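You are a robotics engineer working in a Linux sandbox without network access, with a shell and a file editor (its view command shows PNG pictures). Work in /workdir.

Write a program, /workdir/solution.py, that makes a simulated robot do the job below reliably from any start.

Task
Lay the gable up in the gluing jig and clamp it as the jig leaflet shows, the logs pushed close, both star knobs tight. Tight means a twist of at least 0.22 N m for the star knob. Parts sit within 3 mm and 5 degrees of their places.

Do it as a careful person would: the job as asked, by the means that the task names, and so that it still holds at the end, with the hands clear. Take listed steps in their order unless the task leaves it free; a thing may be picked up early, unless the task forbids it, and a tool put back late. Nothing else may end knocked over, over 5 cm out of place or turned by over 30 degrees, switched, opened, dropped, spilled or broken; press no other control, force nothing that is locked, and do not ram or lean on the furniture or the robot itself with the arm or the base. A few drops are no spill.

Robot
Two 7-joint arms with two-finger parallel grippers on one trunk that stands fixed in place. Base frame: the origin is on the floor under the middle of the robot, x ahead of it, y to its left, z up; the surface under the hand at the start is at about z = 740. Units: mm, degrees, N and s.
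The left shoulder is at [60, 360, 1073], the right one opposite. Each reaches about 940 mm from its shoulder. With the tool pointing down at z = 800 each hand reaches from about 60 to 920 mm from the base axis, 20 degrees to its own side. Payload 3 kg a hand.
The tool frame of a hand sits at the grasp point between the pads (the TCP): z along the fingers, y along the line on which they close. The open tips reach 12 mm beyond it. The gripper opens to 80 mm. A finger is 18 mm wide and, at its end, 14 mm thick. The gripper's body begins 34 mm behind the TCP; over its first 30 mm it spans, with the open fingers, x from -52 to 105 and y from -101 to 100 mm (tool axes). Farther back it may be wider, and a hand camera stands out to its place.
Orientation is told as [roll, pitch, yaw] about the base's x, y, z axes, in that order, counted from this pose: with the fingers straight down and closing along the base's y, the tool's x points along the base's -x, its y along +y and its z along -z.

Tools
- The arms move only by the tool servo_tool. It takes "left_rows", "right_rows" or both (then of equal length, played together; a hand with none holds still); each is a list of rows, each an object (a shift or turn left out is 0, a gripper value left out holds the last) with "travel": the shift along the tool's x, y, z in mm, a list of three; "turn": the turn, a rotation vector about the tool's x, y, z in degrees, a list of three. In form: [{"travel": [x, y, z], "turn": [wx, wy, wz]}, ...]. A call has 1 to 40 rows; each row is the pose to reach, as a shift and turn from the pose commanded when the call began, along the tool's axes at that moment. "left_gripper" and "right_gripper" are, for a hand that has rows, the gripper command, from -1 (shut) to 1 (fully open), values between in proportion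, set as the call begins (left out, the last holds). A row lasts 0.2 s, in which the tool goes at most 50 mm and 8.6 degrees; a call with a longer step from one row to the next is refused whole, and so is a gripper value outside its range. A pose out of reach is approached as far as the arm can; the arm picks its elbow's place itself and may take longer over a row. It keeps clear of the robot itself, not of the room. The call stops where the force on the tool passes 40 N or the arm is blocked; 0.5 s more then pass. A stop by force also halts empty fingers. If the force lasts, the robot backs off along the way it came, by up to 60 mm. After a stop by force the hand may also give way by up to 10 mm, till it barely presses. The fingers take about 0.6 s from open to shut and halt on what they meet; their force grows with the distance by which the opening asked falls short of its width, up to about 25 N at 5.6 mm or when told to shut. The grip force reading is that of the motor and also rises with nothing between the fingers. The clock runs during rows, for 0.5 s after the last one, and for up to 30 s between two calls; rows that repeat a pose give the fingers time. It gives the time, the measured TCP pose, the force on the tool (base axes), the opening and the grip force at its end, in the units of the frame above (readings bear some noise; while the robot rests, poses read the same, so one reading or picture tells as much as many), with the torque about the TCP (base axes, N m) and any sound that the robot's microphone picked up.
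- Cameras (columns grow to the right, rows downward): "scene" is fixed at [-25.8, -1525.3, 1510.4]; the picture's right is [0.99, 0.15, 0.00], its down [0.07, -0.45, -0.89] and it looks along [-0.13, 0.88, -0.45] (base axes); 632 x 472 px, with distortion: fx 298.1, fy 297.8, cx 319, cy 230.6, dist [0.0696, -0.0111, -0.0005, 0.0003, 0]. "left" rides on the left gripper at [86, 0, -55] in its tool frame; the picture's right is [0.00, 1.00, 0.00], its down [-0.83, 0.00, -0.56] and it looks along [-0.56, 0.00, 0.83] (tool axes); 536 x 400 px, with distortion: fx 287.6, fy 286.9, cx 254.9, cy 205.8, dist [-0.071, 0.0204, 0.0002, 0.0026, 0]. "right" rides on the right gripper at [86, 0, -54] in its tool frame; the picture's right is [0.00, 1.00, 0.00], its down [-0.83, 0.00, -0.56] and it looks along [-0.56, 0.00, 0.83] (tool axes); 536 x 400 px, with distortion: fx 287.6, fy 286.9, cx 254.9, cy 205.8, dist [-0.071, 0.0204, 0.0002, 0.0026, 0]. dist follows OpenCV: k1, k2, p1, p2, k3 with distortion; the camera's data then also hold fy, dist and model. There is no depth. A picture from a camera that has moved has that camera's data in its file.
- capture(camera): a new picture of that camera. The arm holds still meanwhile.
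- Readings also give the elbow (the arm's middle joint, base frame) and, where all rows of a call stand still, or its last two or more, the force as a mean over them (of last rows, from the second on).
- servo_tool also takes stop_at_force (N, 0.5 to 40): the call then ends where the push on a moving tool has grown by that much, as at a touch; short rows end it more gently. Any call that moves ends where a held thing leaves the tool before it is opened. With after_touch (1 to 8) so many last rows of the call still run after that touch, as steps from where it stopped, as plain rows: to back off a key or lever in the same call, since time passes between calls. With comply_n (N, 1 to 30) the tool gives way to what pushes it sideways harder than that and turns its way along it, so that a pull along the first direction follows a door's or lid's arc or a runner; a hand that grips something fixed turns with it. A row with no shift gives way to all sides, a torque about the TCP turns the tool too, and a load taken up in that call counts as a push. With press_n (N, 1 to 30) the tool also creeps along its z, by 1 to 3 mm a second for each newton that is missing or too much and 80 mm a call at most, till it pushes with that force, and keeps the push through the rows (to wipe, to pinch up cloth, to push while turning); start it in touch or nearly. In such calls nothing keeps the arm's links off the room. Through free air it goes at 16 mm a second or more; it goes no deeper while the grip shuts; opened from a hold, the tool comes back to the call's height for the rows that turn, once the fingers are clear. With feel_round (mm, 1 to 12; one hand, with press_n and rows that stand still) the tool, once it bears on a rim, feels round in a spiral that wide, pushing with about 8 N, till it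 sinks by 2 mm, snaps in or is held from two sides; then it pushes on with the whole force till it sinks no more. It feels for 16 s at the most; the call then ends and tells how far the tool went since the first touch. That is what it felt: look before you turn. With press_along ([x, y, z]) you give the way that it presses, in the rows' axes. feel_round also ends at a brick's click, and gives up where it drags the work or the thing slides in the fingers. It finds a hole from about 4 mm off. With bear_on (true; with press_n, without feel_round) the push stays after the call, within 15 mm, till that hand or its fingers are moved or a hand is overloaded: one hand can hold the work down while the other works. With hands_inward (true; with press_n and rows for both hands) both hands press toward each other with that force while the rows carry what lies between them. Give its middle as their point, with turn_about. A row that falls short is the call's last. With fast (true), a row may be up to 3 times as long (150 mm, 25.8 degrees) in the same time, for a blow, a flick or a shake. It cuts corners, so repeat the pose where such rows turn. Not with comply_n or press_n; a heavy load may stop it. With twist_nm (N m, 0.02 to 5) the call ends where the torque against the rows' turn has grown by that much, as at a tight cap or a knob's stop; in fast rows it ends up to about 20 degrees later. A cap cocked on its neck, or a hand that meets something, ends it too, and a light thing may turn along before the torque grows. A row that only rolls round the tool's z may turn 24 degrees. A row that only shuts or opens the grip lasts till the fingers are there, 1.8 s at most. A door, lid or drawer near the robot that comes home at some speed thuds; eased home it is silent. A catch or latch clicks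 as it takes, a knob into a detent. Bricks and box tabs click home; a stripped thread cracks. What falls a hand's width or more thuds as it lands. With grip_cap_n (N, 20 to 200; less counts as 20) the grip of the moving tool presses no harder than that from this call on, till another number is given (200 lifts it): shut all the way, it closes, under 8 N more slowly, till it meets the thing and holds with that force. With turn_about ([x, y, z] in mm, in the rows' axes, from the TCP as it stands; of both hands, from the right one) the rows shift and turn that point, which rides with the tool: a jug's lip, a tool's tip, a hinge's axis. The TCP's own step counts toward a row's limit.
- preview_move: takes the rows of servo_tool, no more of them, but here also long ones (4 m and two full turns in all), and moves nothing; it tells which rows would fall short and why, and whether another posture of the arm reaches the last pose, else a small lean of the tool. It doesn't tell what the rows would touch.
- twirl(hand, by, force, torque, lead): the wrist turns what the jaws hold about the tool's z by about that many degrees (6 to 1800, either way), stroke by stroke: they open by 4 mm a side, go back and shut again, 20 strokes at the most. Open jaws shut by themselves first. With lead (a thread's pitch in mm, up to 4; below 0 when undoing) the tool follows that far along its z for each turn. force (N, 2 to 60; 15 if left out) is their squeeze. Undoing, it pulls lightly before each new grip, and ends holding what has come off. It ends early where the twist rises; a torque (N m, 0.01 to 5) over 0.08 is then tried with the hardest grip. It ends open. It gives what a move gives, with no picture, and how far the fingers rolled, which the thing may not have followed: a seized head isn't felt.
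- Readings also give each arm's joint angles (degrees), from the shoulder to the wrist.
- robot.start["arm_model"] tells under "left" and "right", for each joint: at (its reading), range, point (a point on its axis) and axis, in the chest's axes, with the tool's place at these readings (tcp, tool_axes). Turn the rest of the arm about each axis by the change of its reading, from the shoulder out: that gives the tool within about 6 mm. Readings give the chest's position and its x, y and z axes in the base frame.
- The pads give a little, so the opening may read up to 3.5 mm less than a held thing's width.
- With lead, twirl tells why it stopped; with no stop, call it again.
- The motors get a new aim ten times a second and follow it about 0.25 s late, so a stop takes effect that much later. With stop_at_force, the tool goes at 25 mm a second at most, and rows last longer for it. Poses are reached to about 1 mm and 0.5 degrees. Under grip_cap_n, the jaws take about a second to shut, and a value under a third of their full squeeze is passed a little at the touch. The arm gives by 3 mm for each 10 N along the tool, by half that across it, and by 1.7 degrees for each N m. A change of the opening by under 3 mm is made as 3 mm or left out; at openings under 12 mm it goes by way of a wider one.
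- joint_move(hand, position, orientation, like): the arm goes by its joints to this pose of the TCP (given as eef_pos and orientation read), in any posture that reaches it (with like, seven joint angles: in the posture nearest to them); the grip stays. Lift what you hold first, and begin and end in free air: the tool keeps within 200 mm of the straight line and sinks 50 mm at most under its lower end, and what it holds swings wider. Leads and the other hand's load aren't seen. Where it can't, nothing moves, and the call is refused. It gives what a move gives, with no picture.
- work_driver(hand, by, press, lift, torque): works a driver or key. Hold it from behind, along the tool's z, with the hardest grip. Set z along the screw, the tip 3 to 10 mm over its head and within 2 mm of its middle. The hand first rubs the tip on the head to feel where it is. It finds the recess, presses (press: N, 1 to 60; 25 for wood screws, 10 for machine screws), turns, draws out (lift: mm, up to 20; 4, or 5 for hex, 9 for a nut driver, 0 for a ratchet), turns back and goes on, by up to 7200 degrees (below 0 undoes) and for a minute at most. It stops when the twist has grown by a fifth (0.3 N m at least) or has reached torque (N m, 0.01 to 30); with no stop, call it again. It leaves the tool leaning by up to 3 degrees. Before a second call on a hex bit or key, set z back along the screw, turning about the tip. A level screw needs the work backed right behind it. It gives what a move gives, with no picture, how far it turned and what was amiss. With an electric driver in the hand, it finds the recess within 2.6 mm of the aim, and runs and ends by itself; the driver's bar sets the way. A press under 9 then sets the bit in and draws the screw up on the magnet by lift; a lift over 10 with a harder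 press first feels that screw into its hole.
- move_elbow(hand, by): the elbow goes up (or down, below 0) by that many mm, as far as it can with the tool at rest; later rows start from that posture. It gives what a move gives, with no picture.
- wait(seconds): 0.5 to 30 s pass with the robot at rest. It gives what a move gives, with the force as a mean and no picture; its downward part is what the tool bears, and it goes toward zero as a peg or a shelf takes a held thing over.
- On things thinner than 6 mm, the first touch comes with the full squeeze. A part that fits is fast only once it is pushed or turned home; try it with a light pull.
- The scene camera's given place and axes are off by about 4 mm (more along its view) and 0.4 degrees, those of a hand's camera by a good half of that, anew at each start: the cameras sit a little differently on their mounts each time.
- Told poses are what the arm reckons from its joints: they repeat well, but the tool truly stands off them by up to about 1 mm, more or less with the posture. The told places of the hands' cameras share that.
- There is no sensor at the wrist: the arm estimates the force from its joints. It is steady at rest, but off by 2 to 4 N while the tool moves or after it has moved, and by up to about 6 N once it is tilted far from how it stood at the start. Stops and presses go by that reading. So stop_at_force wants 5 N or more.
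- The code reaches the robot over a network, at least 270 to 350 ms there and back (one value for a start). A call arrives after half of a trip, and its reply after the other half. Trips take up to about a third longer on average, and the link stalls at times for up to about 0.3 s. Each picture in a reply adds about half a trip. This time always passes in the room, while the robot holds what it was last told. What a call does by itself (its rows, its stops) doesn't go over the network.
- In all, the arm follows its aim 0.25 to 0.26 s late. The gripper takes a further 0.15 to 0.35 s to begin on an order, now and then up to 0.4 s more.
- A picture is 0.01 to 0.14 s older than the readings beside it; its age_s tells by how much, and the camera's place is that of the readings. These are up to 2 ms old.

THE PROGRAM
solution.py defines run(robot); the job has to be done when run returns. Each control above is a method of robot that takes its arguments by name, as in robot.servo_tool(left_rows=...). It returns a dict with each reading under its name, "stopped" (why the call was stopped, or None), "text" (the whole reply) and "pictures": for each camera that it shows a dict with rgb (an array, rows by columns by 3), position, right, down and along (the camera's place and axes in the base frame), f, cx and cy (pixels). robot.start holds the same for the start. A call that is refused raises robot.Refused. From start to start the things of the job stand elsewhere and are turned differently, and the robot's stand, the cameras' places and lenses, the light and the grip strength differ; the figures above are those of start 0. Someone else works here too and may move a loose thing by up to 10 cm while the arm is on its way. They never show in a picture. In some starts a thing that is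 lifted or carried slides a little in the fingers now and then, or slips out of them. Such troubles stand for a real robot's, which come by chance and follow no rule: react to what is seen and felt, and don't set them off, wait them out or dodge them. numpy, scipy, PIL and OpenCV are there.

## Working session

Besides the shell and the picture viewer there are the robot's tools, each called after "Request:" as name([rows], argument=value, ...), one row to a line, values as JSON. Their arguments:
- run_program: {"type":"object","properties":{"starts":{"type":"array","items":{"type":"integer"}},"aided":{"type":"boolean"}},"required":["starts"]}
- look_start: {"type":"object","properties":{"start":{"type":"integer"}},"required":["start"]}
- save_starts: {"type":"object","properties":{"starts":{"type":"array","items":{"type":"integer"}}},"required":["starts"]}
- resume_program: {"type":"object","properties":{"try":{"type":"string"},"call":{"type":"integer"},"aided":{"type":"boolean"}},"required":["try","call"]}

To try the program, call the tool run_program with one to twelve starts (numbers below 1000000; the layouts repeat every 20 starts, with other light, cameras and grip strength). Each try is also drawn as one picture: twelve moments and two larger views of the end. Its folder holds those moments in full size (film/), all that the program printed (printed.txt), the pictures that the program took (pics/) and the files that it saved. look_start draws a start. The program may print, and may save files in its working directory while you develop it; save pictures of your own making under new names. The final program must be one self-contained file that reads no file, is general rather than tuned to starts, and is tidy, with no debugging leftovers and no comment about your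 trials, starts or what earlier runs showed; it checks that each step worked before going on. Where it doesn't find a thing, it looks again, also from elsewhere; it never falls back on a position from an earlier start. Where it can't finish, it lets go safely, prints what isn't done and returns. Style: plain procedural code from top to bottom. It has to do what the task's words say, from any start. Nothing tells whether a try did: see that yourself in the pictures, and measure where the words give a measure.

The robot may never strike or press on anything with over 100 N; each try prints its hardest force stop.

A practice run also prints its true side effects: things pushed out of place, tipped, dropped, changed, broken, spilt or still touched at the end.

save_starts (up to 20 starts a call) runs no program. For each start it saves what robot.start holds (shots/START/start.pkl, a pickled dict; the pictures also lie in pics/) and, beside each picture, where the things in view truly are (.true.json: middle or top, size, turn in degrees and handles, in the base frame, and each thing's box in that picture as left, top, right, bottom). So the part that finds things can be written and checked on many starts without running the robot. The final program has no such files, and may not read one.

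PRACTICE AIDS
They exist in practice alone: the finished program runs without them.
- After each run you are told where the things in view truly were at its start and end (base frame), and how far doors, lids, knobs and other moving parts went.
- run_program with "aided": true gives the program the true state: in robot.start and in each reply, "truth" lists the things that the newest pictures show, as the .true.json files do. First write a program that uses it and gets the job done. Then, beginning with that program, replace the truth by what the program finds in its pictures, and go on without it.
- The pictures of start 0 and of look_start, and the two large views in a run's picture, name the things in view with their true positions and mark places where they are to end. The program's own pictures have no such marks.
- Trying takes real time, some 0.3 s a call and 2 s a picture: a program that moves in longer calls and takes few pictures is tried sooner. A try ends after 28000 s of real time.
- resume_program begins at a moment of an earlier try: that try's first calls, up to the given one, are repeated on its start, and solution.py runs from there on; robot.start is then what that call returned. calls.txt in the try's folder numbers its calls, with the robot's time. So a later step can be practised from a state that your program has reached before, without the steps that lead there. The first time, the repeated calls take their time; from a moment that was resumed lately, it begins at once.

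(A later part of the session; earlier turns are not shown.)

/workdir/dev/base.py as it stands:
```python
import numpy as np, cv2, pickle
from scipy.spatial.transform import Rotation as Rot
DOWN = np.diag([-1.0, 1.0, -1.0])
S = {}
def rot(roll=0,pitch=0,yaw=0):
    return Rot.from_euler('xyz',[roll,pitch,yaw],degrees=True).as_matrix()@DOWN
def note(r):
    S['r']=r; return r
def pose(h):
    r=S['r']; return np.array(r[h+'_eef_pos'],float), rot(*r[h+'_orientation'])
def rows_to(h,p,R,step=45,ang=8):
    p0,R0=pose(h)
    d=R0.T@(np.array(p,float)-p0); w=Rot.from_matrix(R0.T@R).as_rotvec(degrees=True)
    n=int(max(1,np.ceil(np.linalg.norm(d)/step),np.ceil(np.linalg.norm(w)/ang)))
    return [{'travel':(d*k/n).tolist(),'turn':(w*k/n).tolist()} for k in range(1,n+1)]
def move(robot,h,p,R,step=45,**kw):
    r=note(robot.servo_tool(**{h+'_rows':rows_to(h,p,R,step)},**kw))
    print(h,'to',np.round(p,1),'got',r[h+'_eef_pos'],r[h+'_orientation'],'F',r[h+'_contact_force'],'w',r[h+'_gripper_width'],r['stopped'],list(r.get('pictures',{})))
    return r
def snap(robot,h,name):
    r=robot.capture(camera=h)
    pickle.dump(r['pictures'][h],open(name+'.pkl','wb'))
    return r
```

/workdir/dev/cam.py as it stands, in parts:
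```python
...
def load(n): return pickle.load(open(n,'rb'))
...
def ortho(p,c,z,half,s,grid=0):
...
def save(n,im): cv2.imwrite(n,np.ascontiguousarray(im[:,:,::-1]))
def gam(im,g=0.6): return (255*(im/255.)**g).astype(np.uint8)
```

View /workdir/pics/o.png

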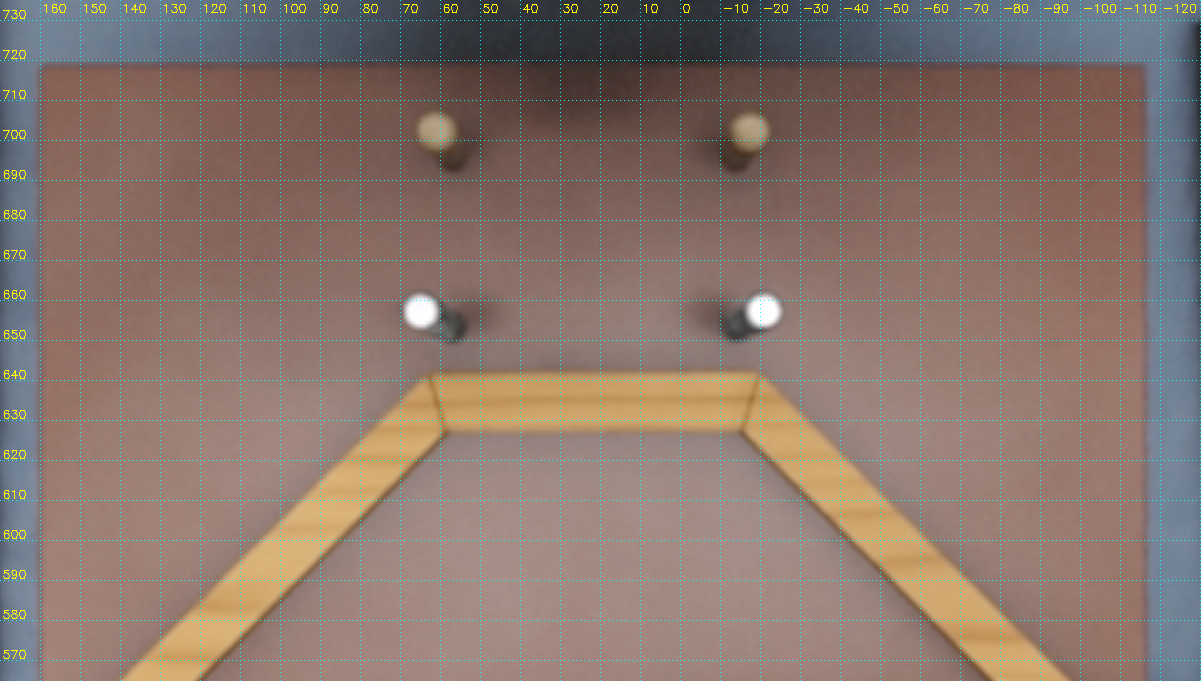

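```bash
cd /workdir; python3 -c "
import pickle, numpy as np, cv2
ims=[]
for s in range(5,20):
    d=pickle.load(open(f'shots/{s}/start.pkl','rb'))
    im=np.hstack([d['pictures'][c]['rgb'][::-1,::-1] for c in ('left','right')]).copy()
    im=cv2.resize(im,None,fx=0.55,fy=0.55,interpolation=cv2.INTER_AREA)
    cv2.putText(im,str(s),(5,20),0,0.8,(255,255,0),2)
    ims.append(im)
cv2.imwrite('pics/all.png',np.vstack([np.hstack(ims[i:i+3]) for i in range(0,15,3)])[:,:,::-1])
"
```

```text
(no output)
```

View /workdir/pics/all.png

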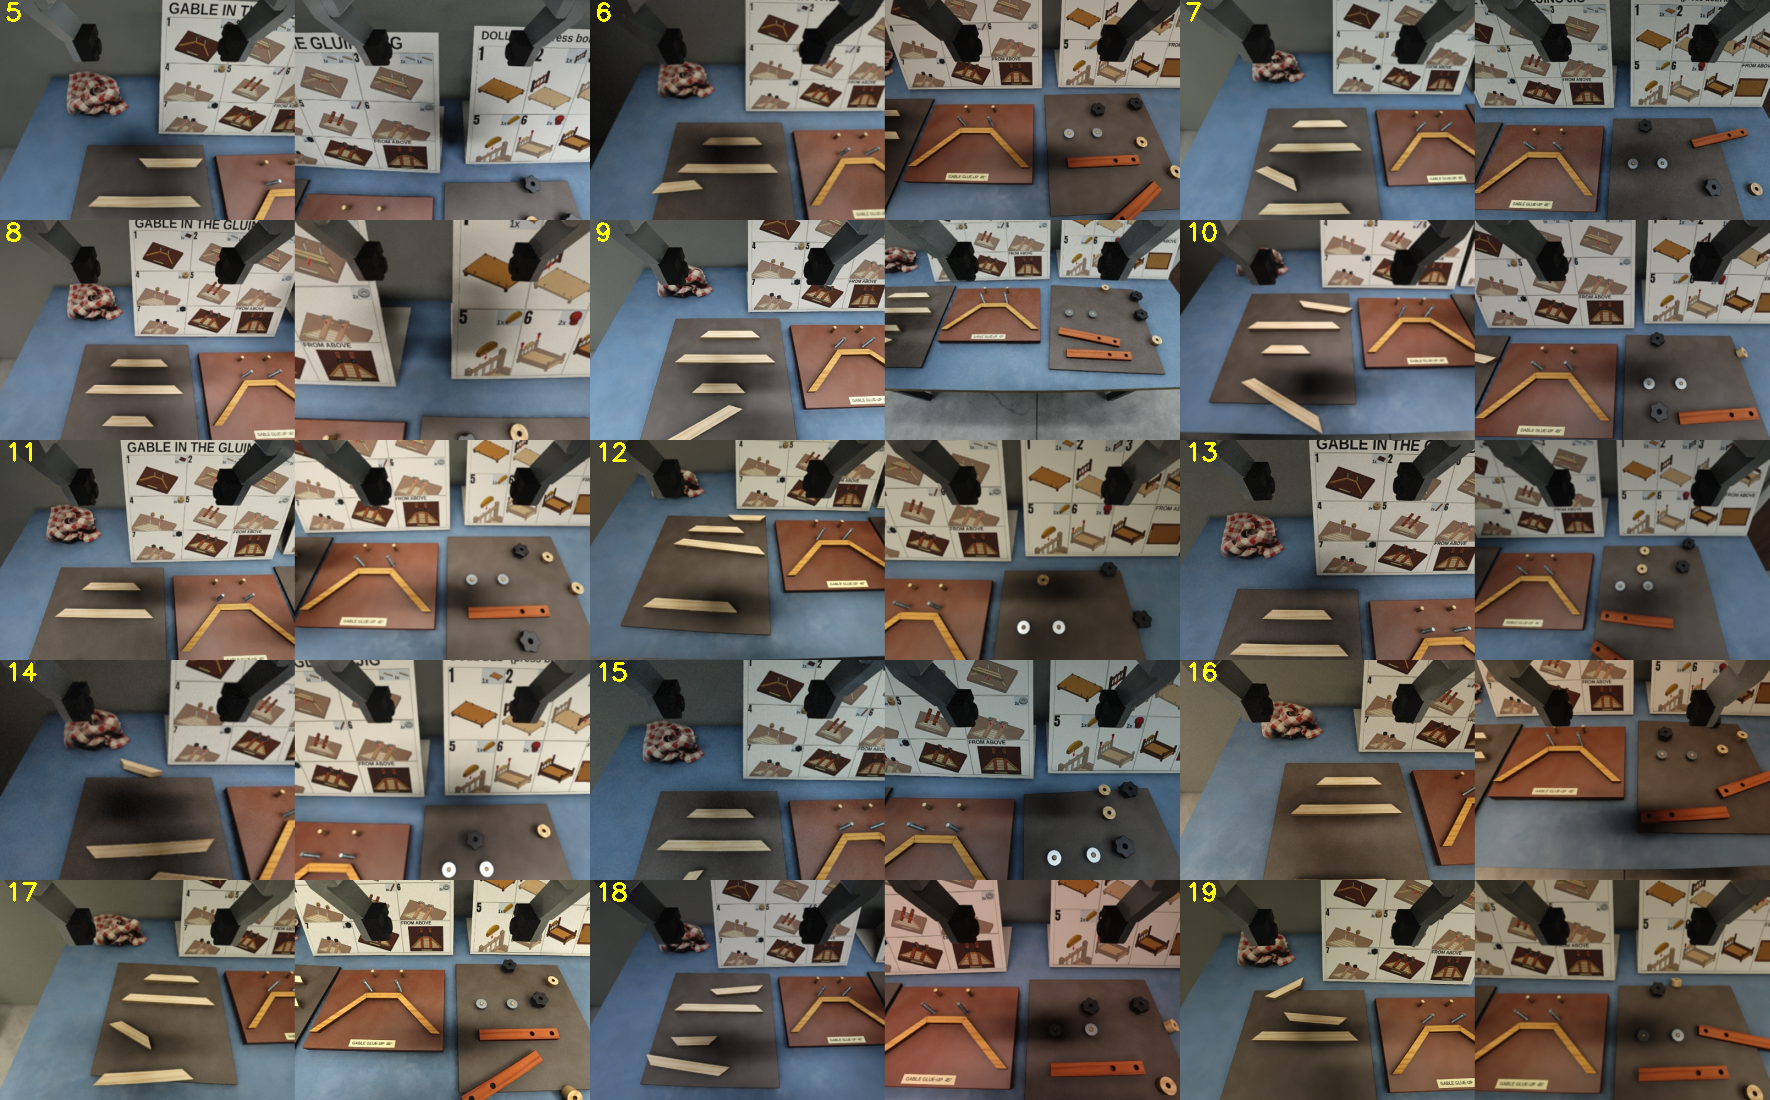

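```bash
cd /workdir; cat dev/base.py > solution.py; cat >> solution.py <<'EOF'
def look(robot,h,c,d,name,pitch=30,yaw=0):
    R=rot(0,pitch,yaw); along=R@np.array([-0.56,0,0.83]); cam=np.array(c,float)-along*d
    p=cam-R@np.array([86,0,-55.])
    p0,R0=pose(h)
    move(robot,h,p+[0,0,40],R); move(robot,h,p,R)
    return snap(robot,h,name)
def run(robot):
    note(robot.start); h='right'
    move(robot,'left',[500,420,1000],rot())
    for p in ([550,-200,900],[600,-100,850],[600,-100,900]):
        move(robot,h,p,rot())
        for k in range(2):
            r=note(robot.wait(seconds=0.5)); print('   wait',r['t'],r[h+'_eef_pos'],r[h+'_orientation'],r[h+'_contact_force'])
        for k in range(2): move(robot,h,p,rot())
        r=note(robot.servo_tool(right_rows=[{}])); print('   still',r['t'],r[h+'_eef_pos'],r[h+'_orientation'],r[h+'_contact_force'])
    r=look(robot,h,(610,-223,760),150,'washer')
    print(r['truth'])
    look(robot,h,(603,-368,770),150,'knob')
    look(robot,h,(518,-381,763),150,'spacer')
    look(robot,h,(480,-214,761),170,'bar')
    look(robot,h,(600,-295,761),130,'side',pitch=-5,yaw=0)
    look(robot,h,(603,-368,761),150,'side2',pitch=-10,yaw=0)
    move(robot,h,[590,70,900],rot(),right_gripper=-1)
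    snap(robot,h,'shut')
    move(robot,h,[590,70,790],rot())
    r=move(robot,h,[590,70,765],rot(),step=2,stop_at_force=6); print(r['text'])
    r=note(robot.wait(seconds=0.5)); print('   wait',r['t'],r[h+'_eef_pos'],r[h+'_orientation'],r[h+'_contact_force'])
    snap(robot,h,'touch')
    move(robot,h,[590,70,900],rot(),right_gripper=1)
    move(robot,h,[500,-250,950],rot())
    look(robot,'left',(560,379,763),170,'peak')
    look(robot,'left',(625,371,763),220,'eaves')
    look(robot,'left',(590,70,770),240,'jigL')
EOF
```

```text
(no output)
```

Request:
run_program(starts=[9], aided=true)

```text
start 9: the program ran to its end; ended at 75 s after 54 calls; force stops 0; side effects: none; picture: runs/004_start9/film.png
truly, at the start (base frame, mm): eaves mitered log middle [625.0, 371.0, 756.0], turned -90.0 degrees; lower mitered log middle [484.0, 417.0, 756.0], turned -61.0 degrees; upper mitered log middle [690.0, 363.0, 756.0], turned -90.0 degrees; peak mitered log middle [560.0, 379.0, 756.0], turned -90.0 degrees; heel spacer middle [722.0, -287.0, 756.0], turned -45.0 degrees; clamping bar middle [480.0, -214.0, 755.0], turned -94.0 degrees; thick washer middle [615.0, -153.0, 758.0], turned -94.0 degrees; heel spacer middle [518.0, -381.0, 756.0], turned 20.0 degrees; clamping bar middle [532.0, -198.0, 755.0], turned -104.0 degrees; thick washer middle [610.0, -223.0, 758.0], turned -94.0 degrees; star knob middle [603.0, -368.0, 759.0], turned 168.0 degrees; star knob middle [682.0, -382.0, 759.0], turned -128.0 degrees; gable stock board middle [600.0, 375.0, 744.0], turned -90.0 degrees; gluing jig middle [620.0, 70.0, 771.0], turned -90.0 degrees; clamp board middle [589.0, -241.0, 751.0], turned -94.0 degrees; jig leaflet middle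 [875.0, 108.0, 873.0], turned -89.0 degrees
truly, at the end (base frame, mm): eaves mitered log middle [625.0, 371.0, 756.0], turned -90.0 degrees; lower mitered log middle [484.0, 417.0, 756.0], turned -61.0 degrees; upper mitered log middle [690.0, 363.0, 756.0], turned -90.0 degrees; peak mitered log middle [560.0, 379.0, 756.0], turned -90.0 degrees; heel spacer middle [722.0, -287.0, 756.0], turned -45.0 degrees; clamping bar middle [480.0, -214.0, 755.0], turned -94.0 degrees; thick washer middle [615.0, -153.0, 758.0], turned -94.0 degrees; heel spacer middle [518.0, -381.0, 756.0], turned 20.0 degrees; clamping bar middle [532.0, -198.0, 755.0], turned -104.0 degrees; thick washer middle [610.0, -223.0, 758.0], turned -94.0 degrees; star knob middle [603.0, -368.0, 759.0], turned 168.0 degrees; star knob middle [682.0, -382.0, 759.0], turned -128.0 degrees; gluing jig middle [620.0, 70.0, 771.0], turned -90.0 degrees; clamp board middle [589.0, -241.0, 751.0], turned -94.0 degrees; jig leaflet middle [875.0, 108.0, 873.0], turned -89.0 degrees; gable stock board middle [600.0, 375.0, 744.0], turned -90.0 degrees
truly, parts that move: gift box left side turns from 90 (shut) to 0 (open) degrees: 0 at the start, 0 to 0 on the way, 0 at the end
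e []
right to [ 592.9 -368.   869.8] got [592.1, -368.2, 868.9] [0.0, -10.0, 0.1] F [0.7, -1.1, 1.0] w 80.0 None []
right to [ 592.9 -368.   829.8] got [593.5, -367.6, 830.3] [-0.1, -9.9, 0.0] F [-0.2, -0.2, 2.2] w 80.0 None []
right to [590  70 900] got [590.9, 70.4, 900.6] [-0.3, -0.4, -0.3] F [-0.6, -0.9, 1.4] w 0.0 None []
right to [590  70 790] got [589.2, 70.4, 790.8] [0.2, 0.0, 0.2] F [0.1, -0.6, 2.0] w 0.0 None []
right to [590  70 765] got [589.2, 69.6, 772.5] [0.2, 0.1, 0.2] F [0.7, -0.7, 2.2] w 0.0 stopped in row 12 (right hand): the force on the tool changed by as much as was asked; the commanded pose now lies on the row's line, as far along as the tool got []
t: 56.4
left_eef_pos: [500.0, 419.8, 1000.1]
left_orientation: [0.0, 0.0, 0.0]
left_contact_force: [-0.5, -1.1, 1.4]
left_moment: [0.12, -0.02, 0.2]
left_gripper_width: 80.0
left_gripper_force: 0.1
left_joint angles: [-3.9, -12.3, -3.8, 143.7, -1.1, 48.6, -6.9]
left_elbow: [72.9, 365.9, 1398.8]
right_eef_pos: [589.2, 69.6, 772.5]
right_orientation: [0.2, 0.1, 0.2]
right_contact_force: [0.7, -0.7, 2.2]
right_moment: [0.03, 0.07, -0.01]
right_gripper_width: 0.0
right_gripper_force: 19.4
right_joint angles: [38.0, 47.3, 1.1, 93.8, -1.0, 38.8, 39.4]
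right_elbow: [286.0, -181.1, 1227.1]
right joints allow a turn about the tool's z of: [100.0, -280.0]
chest position: [-0.2, 0.1, 1073.0]
chest axes: [[1.0, 0.0, 0.0], [0.0, 1.0, 0.0], [0.0, 0.0, 1.0]]
stopped in row 12 (right hand): the force on the tool changed by as much as was asked; the commanded pose now lies on the row's line, as far along as the tool got
   wait 57.7 [589.3, 69.6, 772.5] [0.2, 0.0, 0.2] [0.4, -0.8, 2.0]
right to [590  70 900] got [591.0, 69.7, 899.5] [0.0, 0.1, -0.3] F [0.3, -0.6, 0.8] w 79.6 None []
right to [ 500 -250  950] got [499.9, -249.7, 950.8] [0.2, 0.0, -0.3] F [-0.3, 0.1, 0.7] w 79.6 None []
left to [595.1 379.  882.2] got [594.8, 379.9, 883.2] [0.0, 30.0, 0.1] F [0.0, -1.0, 0.2] w 80.0 None []
left to [595.1 379.  842.2] got [595.4, 379.1, 843.5] [0.0, 30.0, 0.1] F [-0.2, -1.2, 0.6] w 80.0 None []
left to [656.6 371.  932.1] got [655.8, 370.1, 931.0] [0.0, 30.0, 0.1] F [1.0, -1.0, 0.0] w 80.0 None []
left to [656.6 371.  892.1] got [657.6, 370.7, 891.1] [0.0, 30.0, -0.4] F [1.1, 0.9, 1.2] w 80.0 None []
left to [620.2  70.  959.1] got [620.9, 70.0, 958.8] [0.4, 29.8, 0.4] F [-0.4, -0.5, 0.7] w 80.0 None []
left to [620.2  70.  919.1] got [620.0, 69.9, 919.2] [-0.5, 30.4, -0.1] F [0.3, -0.9, 0.8] w 80.0 None []
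```

```bash
cd /workdir; head -24 runs/004_start9/printed.txt | cut -c1-170; python3 -c "
import sys; sys.path.insert(0,'dev')
from cam import *
L=lambda n: load(f'runs/004_start9/{n}.pkl')
R=lambda n: L(n)['rgb'][::-1,::-1]
save('pics/a.png',gam(np.vstack([np.hstack([R('washer'),R('knob'),R('spacer')]),np.hstack([R('bar'),R('side'),R('side2')]),np.hstack([R('touch'),R('peak'),R('jigL')])]),0.75))
"
```

```text
left to [ 500  420 1000] got [500.0, 420.1, 1000.0] [-0.1, -0.1, 0.0] F [0.6, -1.5, -1.3] w 80.0 None []
right to [ 550 -200  900] got [550.2, -199.9, 900.5] [0.1, 0.2, 0.1] F [-0.3, -0.5, 2.3] w 80.0 None []
   wait 4.9 [550.0, -199.7, 900.3] [0.0, 0.0, 0.0] [0.5, -0.8, 1.9]
   wait 6.3 [550.0, -199.7, 900.2] [0.0, 0.0, 0.0] [0.4, -0.7, 1.8]
right to [ 550 -200  900] got [550.0, -199.7, 900.2] [0.0, 0.0, 0.0] F [0.5, -0.8, 1.9] w 80.0 None []
right to [ 550 -200  900] got [549.9, -200.9, 900.2] [0.0, 0.0, 0.0] F [0.7, -0.7, 1.5] w 80.0 None []
   still 9.6 [549.9, -200.8, 900.2] [0.0, 0.0, 0.0] [0.7, -0.7, 1.5]
right to [ 600 -100  850] got [599.4, -99.4, 849.5] [-0.2, 0.2, 0.0] F [0.0, -0.5, 1.3] w 80.0 None []
   wait 12.5 [599.6, -99.4, 849.9] [0.0, 0.0, 0.0] [0.3, -0.8, 0.9]
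   wait 13.9 [599.5, -99.4, 849.8] [0.0, 0.0, 0.0] [0.2, -0.6, 0.9]
right to [ 600 -100  850] got [600.9, -100.7, 849.6] [0.0, 0.1, 0.0] F [0.8, -1.0, 0.9] w 80.0 None []
right to [ 600 -100  850] got [599.9, -99.5, 849.7] [0.0, 0.0, 0.0] F [0.7, -1.1, 0.6] w 80.0 None []
   still 17.3 [599.9, -99.6, 849.7] [0.0, 0.0, 0.0] [0.7, -1.0, 0.6]
right to [ 600 -100  900] got [599.7, -99.8, 900.5] [0.0, 0.0, 0.0] F [-0.6, -1.4, 0.8] w 80.0 None []
   wait 19.9 [599.8, -99.7, 900.4] [0.0, 0.0, 0.0] [-0.7, -1.5, 1.0]
   wait 21.2 [599.8, -99.7, 900.4] [0.0, 0.0, 0.0] [-0.7, -1.5, 1.1]
right to [ 600 -100  900] got [599.7, -100.9, 900.2] [0.0, 0.0, 0.0] F [-0.3, -1.3, 1.3] w 80.0 None []
right to [ 600 -100  900] got [600.8, -99.7, 900.4] [0.0, 0.0, 0.0] F [-0.6, -1.4, 1.3] w 80.0 None []
   still 24.5 [600.7, -99.8, 900.3] [0.0, 0.0, 0.0] [-0.5, -1.6, 1.4]
right to [ 646.5 -223.   859.2] got [646.3, -221.7, 859.2] [0.2, 29.7, 0.2] F [-1.1, 0.1, 2.5] w 80.0 None []
right to [ 646.5 -223.   819.2] got [646.2, -224.0, 819.5] [-0.4, 30.2, -0.1] F [0.2, -0.5, 2.3] w 80.0 None []
[{'name': 'eaves mitered log', 'centre': [625.0, 371.0, 756.0], 'size': [226.0, 20.0, 14.0], 'yaw': -90.0, 'tilt': 0, 'foot_top_z': [749.0, 763.0]}, {'name': 'lower miter
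right to [ 639.5 -368.   869.2] got [638.5, -368.0, 868.3] [0.4, 30.0, 0.2] F [0.1, -0.7, 1.9] w 80.0 None []
right to [ 639.5 -368.   829.2] got [639.7, -368.2, 829.7] [-0.4, 29.9, -0.2] F [-0.2, 0.8, 1.5] w 80.0 None []
```

View /workdir/pics/a.png

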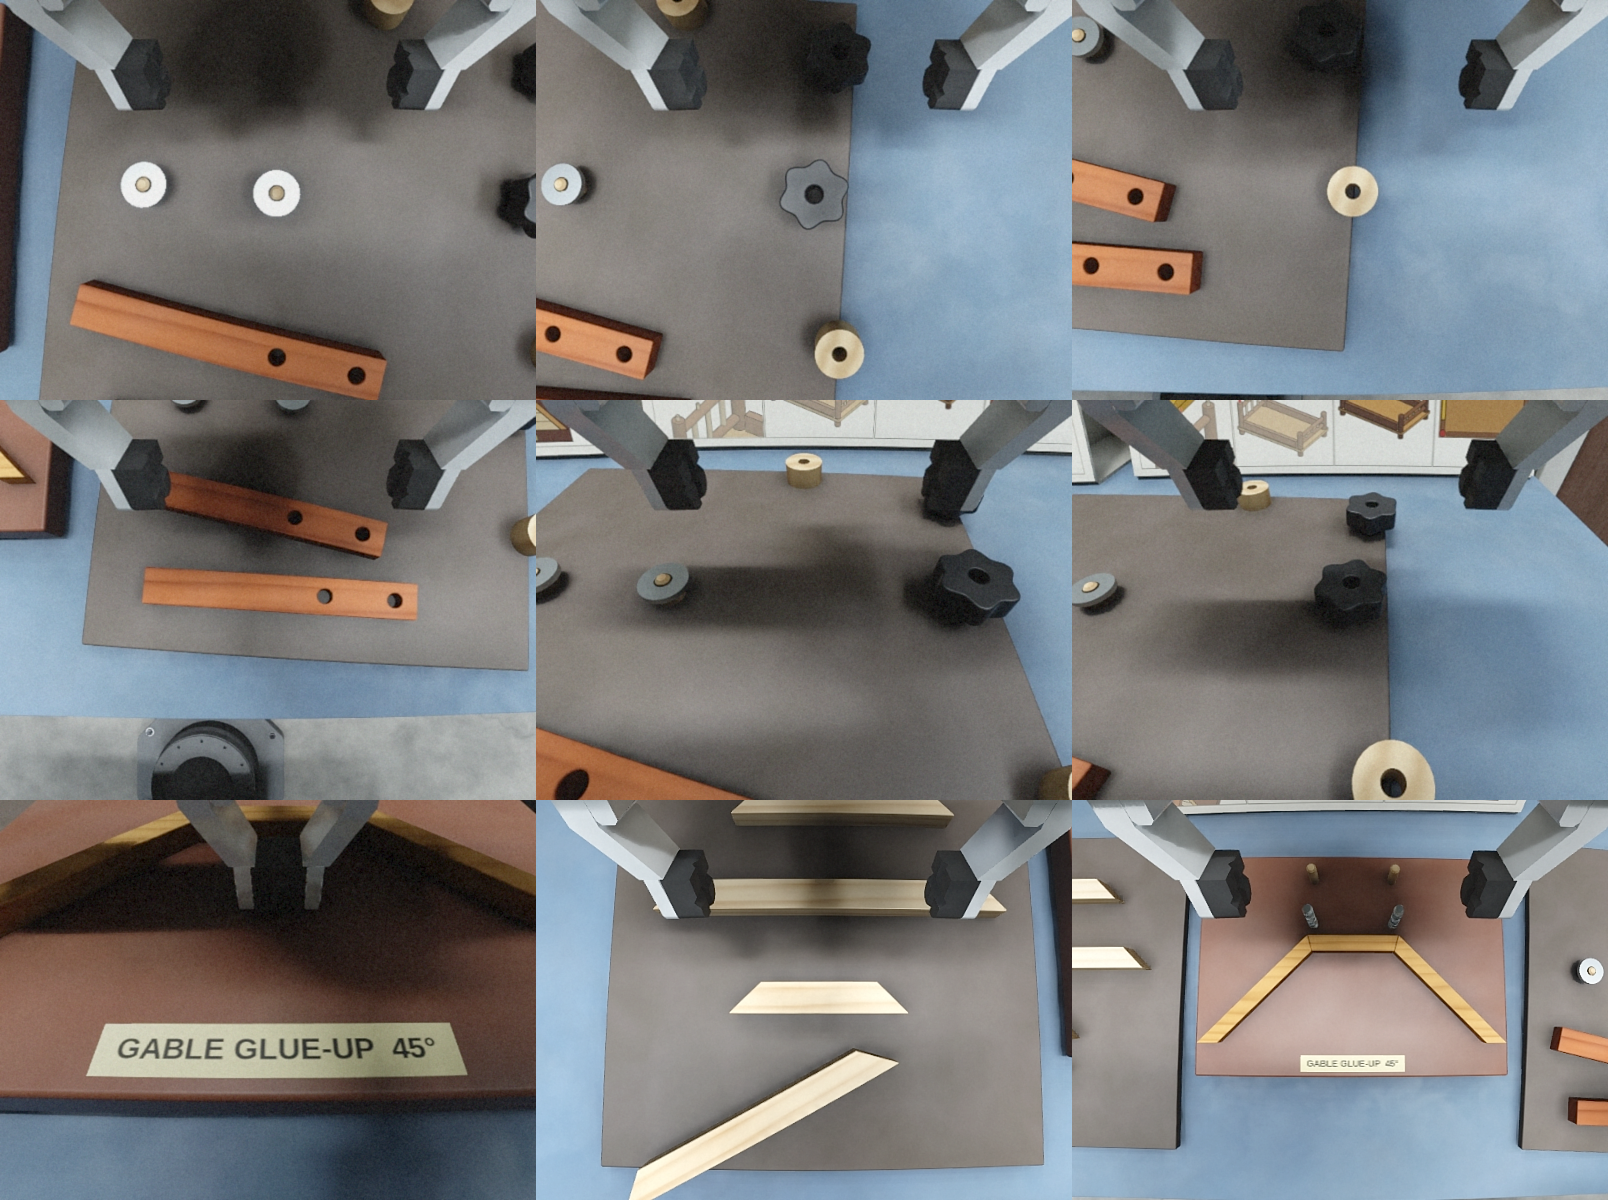

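```bash
cd /workdir; cat dev/base.py > solution.py; cat >> solution.py <<'EOF'
def run(robot):
    note(robot.start); h='right'
    move(robot,'left',[500,420,1000],rot())
    move(robot,h,[650,70,850],rot())
    r=note(robot.wait(seconds=1))
    c=np.array([650,70,850.])
    def step(d,hold=0,n=1,**kw):
        nonlocal c
        d=np.array(d,float); t=DOWN.T@d
        rows=[{'travel':(t*(k+1)/n).tolist()} for k in range(n)]+[{'travel':t.tolist()}]*hold
        r=note(robot.servo_tool(right_rows=rows,**kw)); c=c+d
        print(d,hold,n,kw or '','err',np.round(np.array(r[h+'_eef_pos'])-c,1),r[h+'_orientation'],r[h+'_contact_force'])
    step([0,0,0])
    for k in range(5): step([0,0.3,0])
    for k in range(5): step([0,-0.3,0])
    for k in range(3): step([1,0,0])
    for k in range(3): step([-1,0,0])
    for k in range(3): step([0,0,-5])
    for k in range(3): step([0,0,5],hold=3)
    for k in range(3): step([0,0,-5],n=5)
    for k in range(2): step([0,0,5],n=5,stop_at_force=6)
    for k in range(2): step([0,10,0],hold=3)
    for k in range(2): step([0,-10,0],hold=3)
    for k in range(2): step([10,0,0],hold=3)
    for k in range(2): step([-10,0,0],hold=3)
EOF
```

```text
(no output)
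```

Request:
run_program(starts=[9])

```text
start 9: the program ran to its end; ended at 56 s after 39 calls; force stops 0; side effects: none; picture: runs/005_start9/film.png
truly, at the start (base frame, mm): eaves mitered log middle [625.0, 371.0, 756.0], turned -90.0 degrees; lower mitered log middle [484.0, 417.0, 756.0], turned -61.0 degrees; upper mitered log middle [690.0, 363.0, 756.0], turned -90.0 degrees; peak mitered log middle [560.0, 379.0, 756.0], turned -90.0 degrees; heel spacer middle [722.0, -287.0, 756.0], turned -45.0 degrees; clamping bar middle [480.0, -214.0, 755.0], turned -94.0 degrees; thick washer middle [615.0, -153.0, 758.0], turned -94.0 degrees; heel spacer middle [518.0, -381.0, 756.0], turned 20.0 degrees; clamping bar middle [532.0, -198.0, 755.0], turned -104.0 degrees; thick washer middle [610.0, -223.0, 758.0], turned -94.0 degrees; star knob middle [603.0, -368.0, 759.0], turned 168.0 degrees; star knob middle [682.0, -382.0, 759.0], turned -128.0 degrees; gable stock board middle [600.0, 375.0, 744.0], turned -90.0 degrees; gluing jig middle [620.0, 70.0, 771.0], turned -90.0 degrees; clamp board middle [589.0, -241.0, 751.0], turned -94.0 degrees; jig leaflet middle [875.0, 108.0, 873.0], turned -89.0 degrees
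truly, at the end (base frame, mm): eaves mitered log middle [625.0, 371.0, 756.0], turned -90.0 degrees; lower mitered log middle [484.0, 417.0, 756.0], turned -61.0 degrees; upper mitered log middle [690.0, 363.0, 756.0], turned -90.0 degrees; peak mitered log middle [560.0, 379.0, 756.0], turned -90.0 degrees; heel spacer middle [722.0, -287.0, 756.0], turned -45.0 degrees; clamping bar middle [480.0, -214.0, 755.0], turned -94.0 degrees; heel spacer middle [518.0, -381.0, 756.0], turned 20.0 degrees; clamping bar middle [532.0, -198.0, 755.0], turned -104.0 degrees; star knob middle [603.0, -368.0, 759.0], turned 168.0 degrees; star knob middle [682.0, -382.0, 759.0], turned -128.0 degrees; gluing jig middle [620.0, 70.0, 771.0], turned -90.0 degrees; jig leaflet middle [875.0, 108.0, 873.0], turned -89.0 degrees; gable stock board middle [600.0, 375.0, 744.0], turned -90.0 degrees; clamp board middle [589.0, -241.0, 751.0], turned -94.0 degrees; doll bed middle [805.0, -170.0, 505.0], turned -90.0 degrees
] 0 1  err [-0.1  0.3  0. ] [0.0, 0.0, 0.0] [1.2, -1.2, 0.7]
[0.  0.3 0. ] 0 1  err [-0.1  0.   0. ] [0.0, 0.0, 0.0] [1.2, -1.3, 0.7]
[0.  0.3 0. ] 0 1  err [-0.1 -0.3  0. ] [0.0, 0.0, 0.0] [1.1, -1.1, 0.8]
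[0.  0.3 0. ] 0 1  err [-0.2  0.4  0.2] [0.0, 0.0, 0.0] [1.3, -1.3, 0.7]
[ 0.  -0.3  0. ] 0 1  err [-0.2  0.6  0.1] [0.0, 0.0, 0.0] [1.1, -1.4, 0.8]
[ 0.  -0.3  0. ] 0 1  err [-0.1 -0.3  0. ] [0.0, 0.0, 0.0] [1.3, -1.2, 1.2]
[ 0.  -0.3  0. ] 0 1  err [-0.1  0.1  0. ] [0.0, 0.0, 0.0] [1.4, -1.4, 1.3]
[ 0.  -0.3  0. ] 0 1  err [-0.1  0.4  0. ] [0.0, 0.0, 0.0] [1.4, -1.3, 1.2]
[ 0.  -0.3  0. ] 0 1  err [ 0.  -0.2  0.2] [0.0, 0.0, 0.0] [1.9, -0.5, 1.1]
[1. 0. 0.] 0 1  err [ 0.  -0.2 -0.1] [0.0, 0.0, 0.0] [2.1, -0.6, 1.1]
[1. 0. 0.] 0 1  err [ 0.1 -0.2  0.3] [0.0, 0.0, 0.0] [2.0, -0.6, 1.2]
[1. 0. 0.] 0 1  err [ 0.1 -0.1  0.2] [0.0, 0.0, 0.0] [1.6, -0.8, 1.8]
[-1.  0.  0.] 0 1  err [ 0.  -0.1  0.4] [0.0, 0.0, 0.0] [2.0, -1.0, 1.8]
[-1.  0.  0.] 0 1  err [-0.2  0.   0.1] [0.0, 0.0, 0.0] [2.1, -0.7, 1.7]
[-1.  0.  0.] 0 1  err [0.  0.1 0.3] [0.0, 0.0, 0.0] [2.0, -0.8, 1.7]
[ 0.  0. -5.] 0 1  err [0.3 0.4 0.4] [0.0, 0.0, 0.0] [0.3, -0.4, 1.5]
[ 0.  0. -5.] 0 1  err [ 0.2  0.  -0.3] [0.0, 0.1, 0.0] [-0.1, 0.0, 2.4]
[ 0.  0. -5.] 0 1  err [0.3 0.  0.4] [0.0, 0.0, 0.0] [0.0, -0.6, 1.1]
[0. 0. 5.] 3 1  err [0.1 0.1 0. ] [0.0, 0.0, 0.0] [1.1, -1.0, 0.8]
[0. 0. 5.] 3 1  err [0.  0.  0.4] [0.0, 0.0, 0.0] [1.0, -0.1, 1.4]
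[0. 0. 5.] 3 1  err [-0.1 -0.1  0.3] [0.0, 0.0, 0.0] [1.0, 0.1, 1.0]
[ 0.  0. -5.] 0 5  err [ 0.2 -0.1  0.1] [0.0, 0.0, 0.0] [0.9, -0.8, 1.3]
[ 0.  0. -5.] 0 5  err [-0.1 -0.2 -0.1] [0.0, 0.0, 0.0] [0.8, -1.0, 1.2]
[ 0.  0. -5.] 0 5  err [-0.1  0.   0.4] [0.0, 0.0, 0.0] [0.1, -1.4, 1.8]
[0. 0. 5.] 0 5 {'stop_at_force': 6} err [-0.1  0.   0. ] [0.0, 0.0, 0.0] [-0.1, -0.4, 1.9]
[0. 0. 5.] 0 5 {'stop_at_force': 6} err [-0.1  0.1 -0.1] [0.0, 0.0, 0.0] [-0.4, -0.6, 1.1]
[ 0. 10.  0.] 3 1  err [ 0.2 -0.5  0.2] [0.0, 0.0, 0.0] [0.4, -0.2, 1.5]
[ 0. 10.  0.] 3 1  err [ 0.4  0.  -0.3] [0.0, 0.0, 0.0] [-0.8, -0.3, 0.7]
[  0. -10.   0.] 3 1  err [-0.2  0.   0. ] [0.0, 0.0, 0.0] [0.0, 0.2, 1.1]
[  0. -10.   0.] 3 1  err [-0.1  0.3 -0.3] [0.0, 0.0, 0.0] [-0.2, -0.4, 1.1]
[10.  0.  0.] 3 1  err [-0.2  0.1  0.1] [0.0, 0.0, 0.0] [0.4, -1.1, 0.8]
[10.  0.  0.] 3 1  err [-0.6 -0.2  0.4] [0.0, 0.0, 0.0] [0.3, -0.6, 1.2]
[-10.   0.   0.] 3 1  err [-0.3  0.   0.2] [0.0, 0.0, 0.0] [0.3, -0.8, 0.6]
[-10.   0.   0.] 3 1  err [ 0.1  0.4 -0.2] [0.0, 0.0, 0.0] [0.6, -0.5, 2.2]
```

```bash
cd /workdir; cat $(ls -d runs/*|tail -1)/printed.txt | head -12
```

```text
left to [ 500  420 1000] got [500.0, 420.1, 1000.0] [-0.1, -0.1, 0.0] F [0.6, -1.5, -1.3] w 80.0 None []
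right to [650  70 850] got [649.7, 70.6, 851.1] [-0.1, 0.2, 0.0] F [0.3, -0.4, 1.9] w 80.0 None []
[0. 0. 0.] 0 1  err [ 0.1 -0.2  0. ] [0.0, 0.0, 0.0] [1.3, -0.7, 1.1]
[0.  0.3 0. ] 0 1  err [ 0.1 -0.5  0. ] [0.0, 0.0, 0.0] [1.1, -0.7, 1.0]
[0.  0.3 0. ] 0 1  err [-0.1  0.3  0. ] [0.0, 0.0, 0.0] [1.2, -1.2, 0.7]
[0.  0.3 0. ] 0 1  err [-0.1  0.   0. ] [0.0, 0.0, 0.0] [1.2, -1.3, 0.7]
[0.  0.3 0. ] 0 1  err [-0.1 -0.3  0. ] [0.0, 0.0, 0.0] [1.1, -1.1, 0.8]
[0.  0.3 0. ] 0 1  err [-0.2  0.4  0.2] [0.0, 0.0, 0.0] [1.3, -1.3, 0.7]
[ 0.  -0.3  0. ] 0 1  err [-0.2  0.6  0.1] [0.0, 0.0, 0.0] [1.1, -1.4, 0.8]
[ 0.  -0.3  0. ] 0 1  err [-0.1 -0.3  0. ] [0.0, 0.0, 0.0] [1.3, -1.2, 1.2]
[ 0.  -0.3  0. ] 0 1  err [-0.1  0.1  0. ] [0.0, 0.0, 0.0] [1.4, -1.4, 1.3]
[ 0.  -0.3  0. ] 0 1  err [-0.1  0.4  0. ] [0.0, 0.0, 0.0] [1.4, -1.3, 1.2]
```

```bash
cd /workdir; python3 -c "
import sys; sys.path.insert(0,'dev')
from cam import *
L=lambda n: load(f'runs/004_start9/{n}.pkl')
a=np.hstack([ortho(L('washer'),(610,-223),760,25,7,5),ortho(L('knob'),(603,-368),770,25,7,5),ortho(L('spacer'),(518,-381),763,25,7,5)])
b=ortho(L('bar'),(480,-214),761,(18,87.67),6,10)
c=ortho(L('peak'),(560,379),763,(18,87.67),6,10)
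d=ortho(L('eaves'),(625,371),763,(18,131.5),4,10)
print(a.shape,b.shape,d.shape)
save('pics/a.png',gam(np.vstack([a[:,:1052],b[:,:1052],c[:,:1052],d[:,:1052]]),0.9))
"
```

```text
(351, 1053, 3) (217, 1053, 3) (145, 1053, 3)
```

View /workdir/pics/a.png

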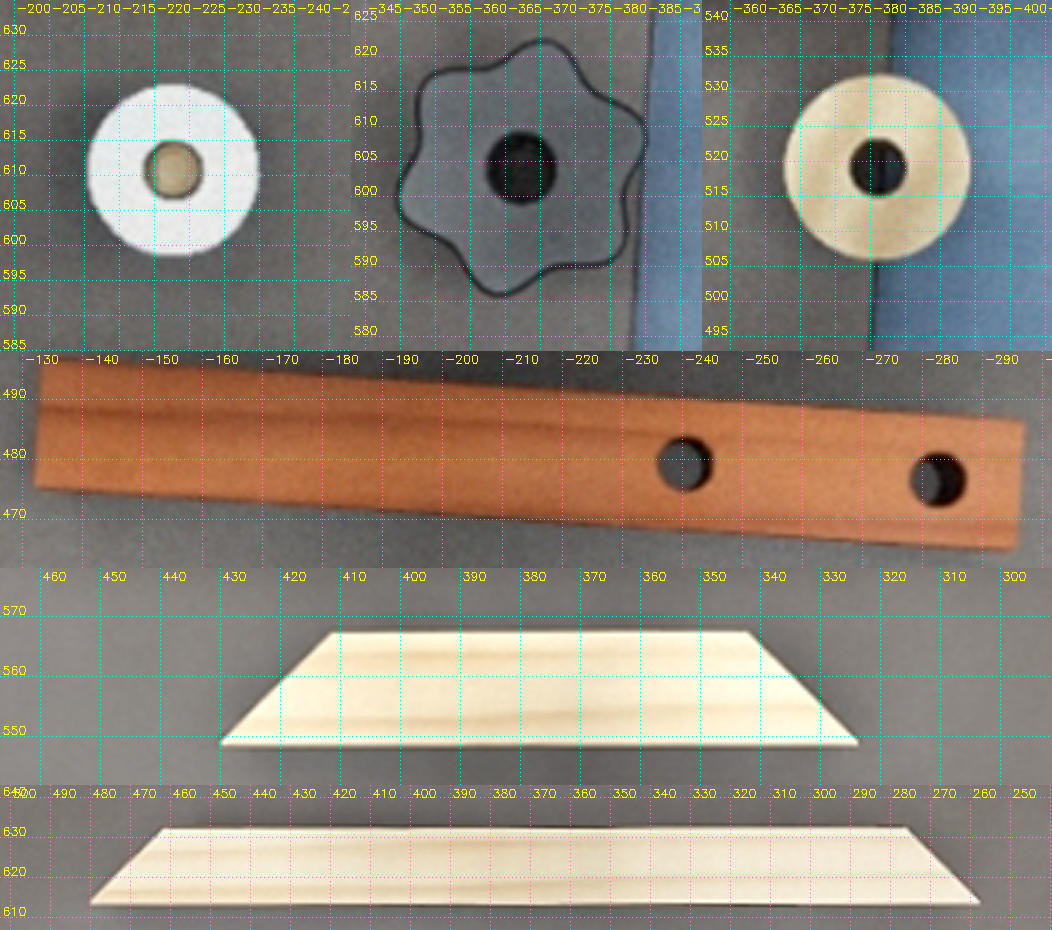

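```bash
cd /workdir; cat > dev/mot.py <<'EOF'
import numpy as np, cv2, pickle
from scipy.spatial.transform import Rotation as Rot
DOWN = np.diag([-1.0, 1.0, -1.0])
S = {}
def rot(a):
    return Rot.from_euler('xyz',a,degrees=True).as_matrix()@DOWN
def wrap(a): return (a+180)%360-180
def told(h):
    r=S['r']; p=np.r_[r[h+'_eef_pos'],r[h+'_orientation']].astype(float)
    q=r[h+'_joint angles']; near=(q[6]-q[0]-q[2])*(1 if h=='left' else -1)
    p[5]=near+wrap(p[5]-near); return p
def begin(robot):
    S['robot']=robot; S['r']=robot.start
    for h in ('left','right'): S[h]=told(h)
def say(*a): print('%.0f'%S['r']['t'],*[np.round(x,1).tolist() if isinstance(x,np.ndarray) else x for x in a])
def st(h,tag=''):
    r=S['r']; say(tag,told(h),'F',r[h+'_contact_force'],'M',r[h+'_moment'],'w',r[h+'_gripper_width'],r[h+'_gripper_force'],(r['stopped'] or '')[:150])
def play(h,poses,opening=None,**kw):
    p0=S[h]; R0=rot(p0[3:])
    rows=[{'travel':(R0.T@(p[:3]-p0[:3])).tolist(),'turn':Rot.from_matrix(R0.T@rot(p[3:])).as_rotvec(degrees=True).tolist()} for p in poses]
    if opening is not None: kw[h+'_gripper']=float(np.clip(opening/40-1,-1,1))
    r=S['r']=S['robot'].servo_tool(**{h+'_rows':rows},**kw)
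    err=told(h)-poses[-1]
    if r['stopped'] or np.abs(err).max()>2.5 or 'press_n' in kw or 'comply_n' in kw: S[h]=told(h)
    else: S[h]=poses[-1]+0.2*err
    return r
def glide(h,*goals,step=45,**kw):
    poses=[]; a=S[h]
    for g in goals:
        g=np.array(g,float); d=g-a
        n=max(np.linalg.norm(d[:3])/step,np.linalg.norm(d[3:])/8.0); n=int(np.ceil(n))+1
        w=np.ones(n); w[[0,-1]]=0.5 if n>1 else 1
        poses+=[a+d*s for s in np.cumsum(w)/w.sum()]; a=g
    for i in range(0,len(poses),40):
        r=play(h,poses[i:i+40],**kw)
        if r['stopped']: st(h,'STOP'); break
    return r
def creep(h,g,force=6,step=2,**kw):
    g=np.array(g,float); d=g-S[h]; n=int(np.clip(np.ceil(np.linalg.norm(d[:3])/step),1,40))
    return play(h,[S[h]+d*(k+1)/n for k in range(n)],stop_at_force=force,**kw)
def jaws(h,w,**kw): return play(h,[S[h]],opening=w,**kw)
def snap(h,name):
    r=S['robot'].capture(camera=h); p=dict(r['pictures'][h]); p['tool']=told(h); p['truth']=r.get('truth'); p['width']=S['r'][h+'_gripper_width']
    pickle.dump(p,open(name+'.pkl','wb')); return p
def things(name):
    return [t for t in S['r']['truth'] if t['name'].startswith(name)]
def show(p,name):
    say(name,[(t['centre'],t['yaw'],t['tilt']) for t in p['truth'] if name in t['name']])
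EOF
cat dev/mot.py > solution.py; cat >> solution.py <<'EOF'
def run(robot):
    begin(robot)
    T={}
    for t in robot.start['truth']: T.setdefault(t['name'],[]).append(t)
    jx,jy,_=T['gluing jig'][0]['centre']
    glide('right',[480,-330,950,0,0,0])
    h='left'; B=762
    for k,n in enumerate(('peak','upper','lower','eaves')):
        t=T[n+' mitered log'][0]; x,y,z=t['centre']; a=t['yaw']
        if a>115: a-=360
        glide(h,[x,y,840,0,0,a],opening=40)
        glide(h,[x,y,z+7,0,0,a],step=25); st(h,'at')
        jaws(h,0); st(h,'shut')
        glide(h,[x,y,830,0,0,a],step=25)
        show(snap(h,n+'_held'),n)
        fx=jx+7-9.75-19.5*k
        glide(h,[fx-20,jy,830,0,0,-90],[fx-20,jy,B+20,0,0,-90],step=30)
        creep(h,[fx-20,jy,B+10,0,0,-90],step=1.5); st(h,'down')
        show(snap(h,n+'_down'),n)
        jaws(h,28); st(h,'open')
        glide(h,[fx-20,jy,B+36,0,0,-90]); 
        glide(h,[fx-55,jy,B+36,0,0,-90],[fx-55,jy,B+15,0,0,-90],opening=0)
        show(snap(h,n+'_prepush'),n)
        creep(h,[fx-15,jy,B+15,0,0,-90],force=8); st(h,'pushed')
        glide(h,S[h]-[5,0,0,0,0,0],[fx-35,jy,840,0,0,-90])
        show(snap(h,n+'_pushed'),'log')
    glide(h,[450,400,950,0,0,0],opening=80)
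    h='right'
    for t,s in zip(T['heel spacer'],(1,-1)):
        x,y,z=t['centre']
        glide(h,[x,y,840,0,0,0],opening=45)
        glide(h,[x,y,z+7,0,0,0],step=25)
        jaws(h,0); st(h,'shut')
        glide(h,[x,y,840,0,0,0],step=25)
        px,py=jx+75,jy+35*s
        glide(h,[px,py,840,0,0,0],[px,py,806,0,0,0],step=30); st(h,'over')
        show(snap(h,f'spacer{s}_held'),'spacer')
        creep(h,[px,py,B+12,0,0,0],step=1.5); st(h,'down')
        if told(h)[2]>B+18:
            r=play(h,[S[h]]*3,press_n=8,feel_round=4); st(h,'felt'); print(r['text'].split('\n')[-1])
        show(snap(h,f'spacer{s}_down'),'spacer')
        jaws(h,36); glide(h,[px,py,850,0,0,0])
    for t,s in zip(T['clamping bar'],(1,-1)):
        x,y,z=t['centre']; a=t['yaw']; x+=47*np.cos(np.radians(a)); y+=47*np.sin(np.radians(a))
        b=0
        if a<-60: a+=180; b=180
        glide(h,[x,y,850,0,0,a],opening=40)
        glide(h,[x,y,z+7.5,0,0,a],step=25)
        jaws(h,0); st(h,'shut')
        glide(h,[x,y,850,0,0,a],step=25)
        px,py=jx+54,jy+35*s
        glide(h,[px,py,850,0,0,b],[px,py,822,0,0,b],step=30); st(h,'over')
        show(snap(h,f'bar{s}_held'),'bar')
        creep(h,[px,py,B+14+11,0,0,b],step=1.5); st(h,'down')
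        if told(h)[2]>B+32:
            r=play(h,[S[h]]*3,press_n=8,feel_round=4); st(h,'felt'); print(r['text'].split('\n')[-1])
        show(snap(h,f'bar{s}_down'),'bar')
        jaws(h,36); glide(h,[px,py,850,0,0,b])
    for t,s in zip(T['thick washer'],(1,-1)):
        x,y,z=t['centre']
        glide(h,[x,y,850,0,0,0],opening=40)
        glide(h,[x,y,765,0,0,0],step=25)
        jaws(h,0); st(h,'shut')
        glide(h,[x,y,840,0,0,0],step=25)
        px,py=jx+33,jy+35*s
        glide(h,[px,py,840,0,0,0],[px,py,816,0,0,0],step=30); st(h,'over')
        show(snap(h,f'washer{s}_held'),'washer')
        creep(h,[px,py,800,0,0,0],step=1.5); st(h,'down')
        if told(h)[2]>805:
            r=play(h,[S[h]]*3,press_n=8,feel_round=4); st(h,'felt'); print(r['text'].split('\n')[-1])
        show(snap(h,f'washer{s}_down'),'washer')
        jaws(h,36); glide(h,[px,py,850,0,0,0])
    for t,s in zip(T['star knob'],(1,-1)):
        x,y,z=t['centre']; a=(t['yaw']+30)%60-30
        glide(h,[x,y,850,0,0,a],opening=50)
        glide(h,[x,y,767,0,0,a],step=25)
        jaws(h,0); st(h,'shut')
        glide(h,[x,y,850,0,0,a],step=25)
        px,py=jx+33,jy+35*s
        glide(h,[px,py,850,0,0,90],[px,py,826,0,0,90],step=30); st(h,'over')
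        show(snap(h,f'knob{s}_held'),'knob')
        creep(h,[px,py,810,0,0,90],step=1.5); st(h,'down')
        show(snap(h,f'knob{s}_down'),'knob')
        for k in range(4):
            r=S['r']=robot.twirl(hand=h,by=1080,torque=0.3,lead=1.25); S[h]=told(h); st(h,'twirl'); print([l for l in r['text'].split('\n') if not l.startswith(('left','right','chest','t:'))])
            show(snap(h,f'knob{s}_tw{k}'),'knob')
            if r['stopped']: break
        glide(h,S[h]+[0,0,40,0,0,0],opening=55)
    glide(h,[jx+30,jy,920,0,25,0],opening=80); snap(h,'end')
EOF
```

```text
(no output)
```

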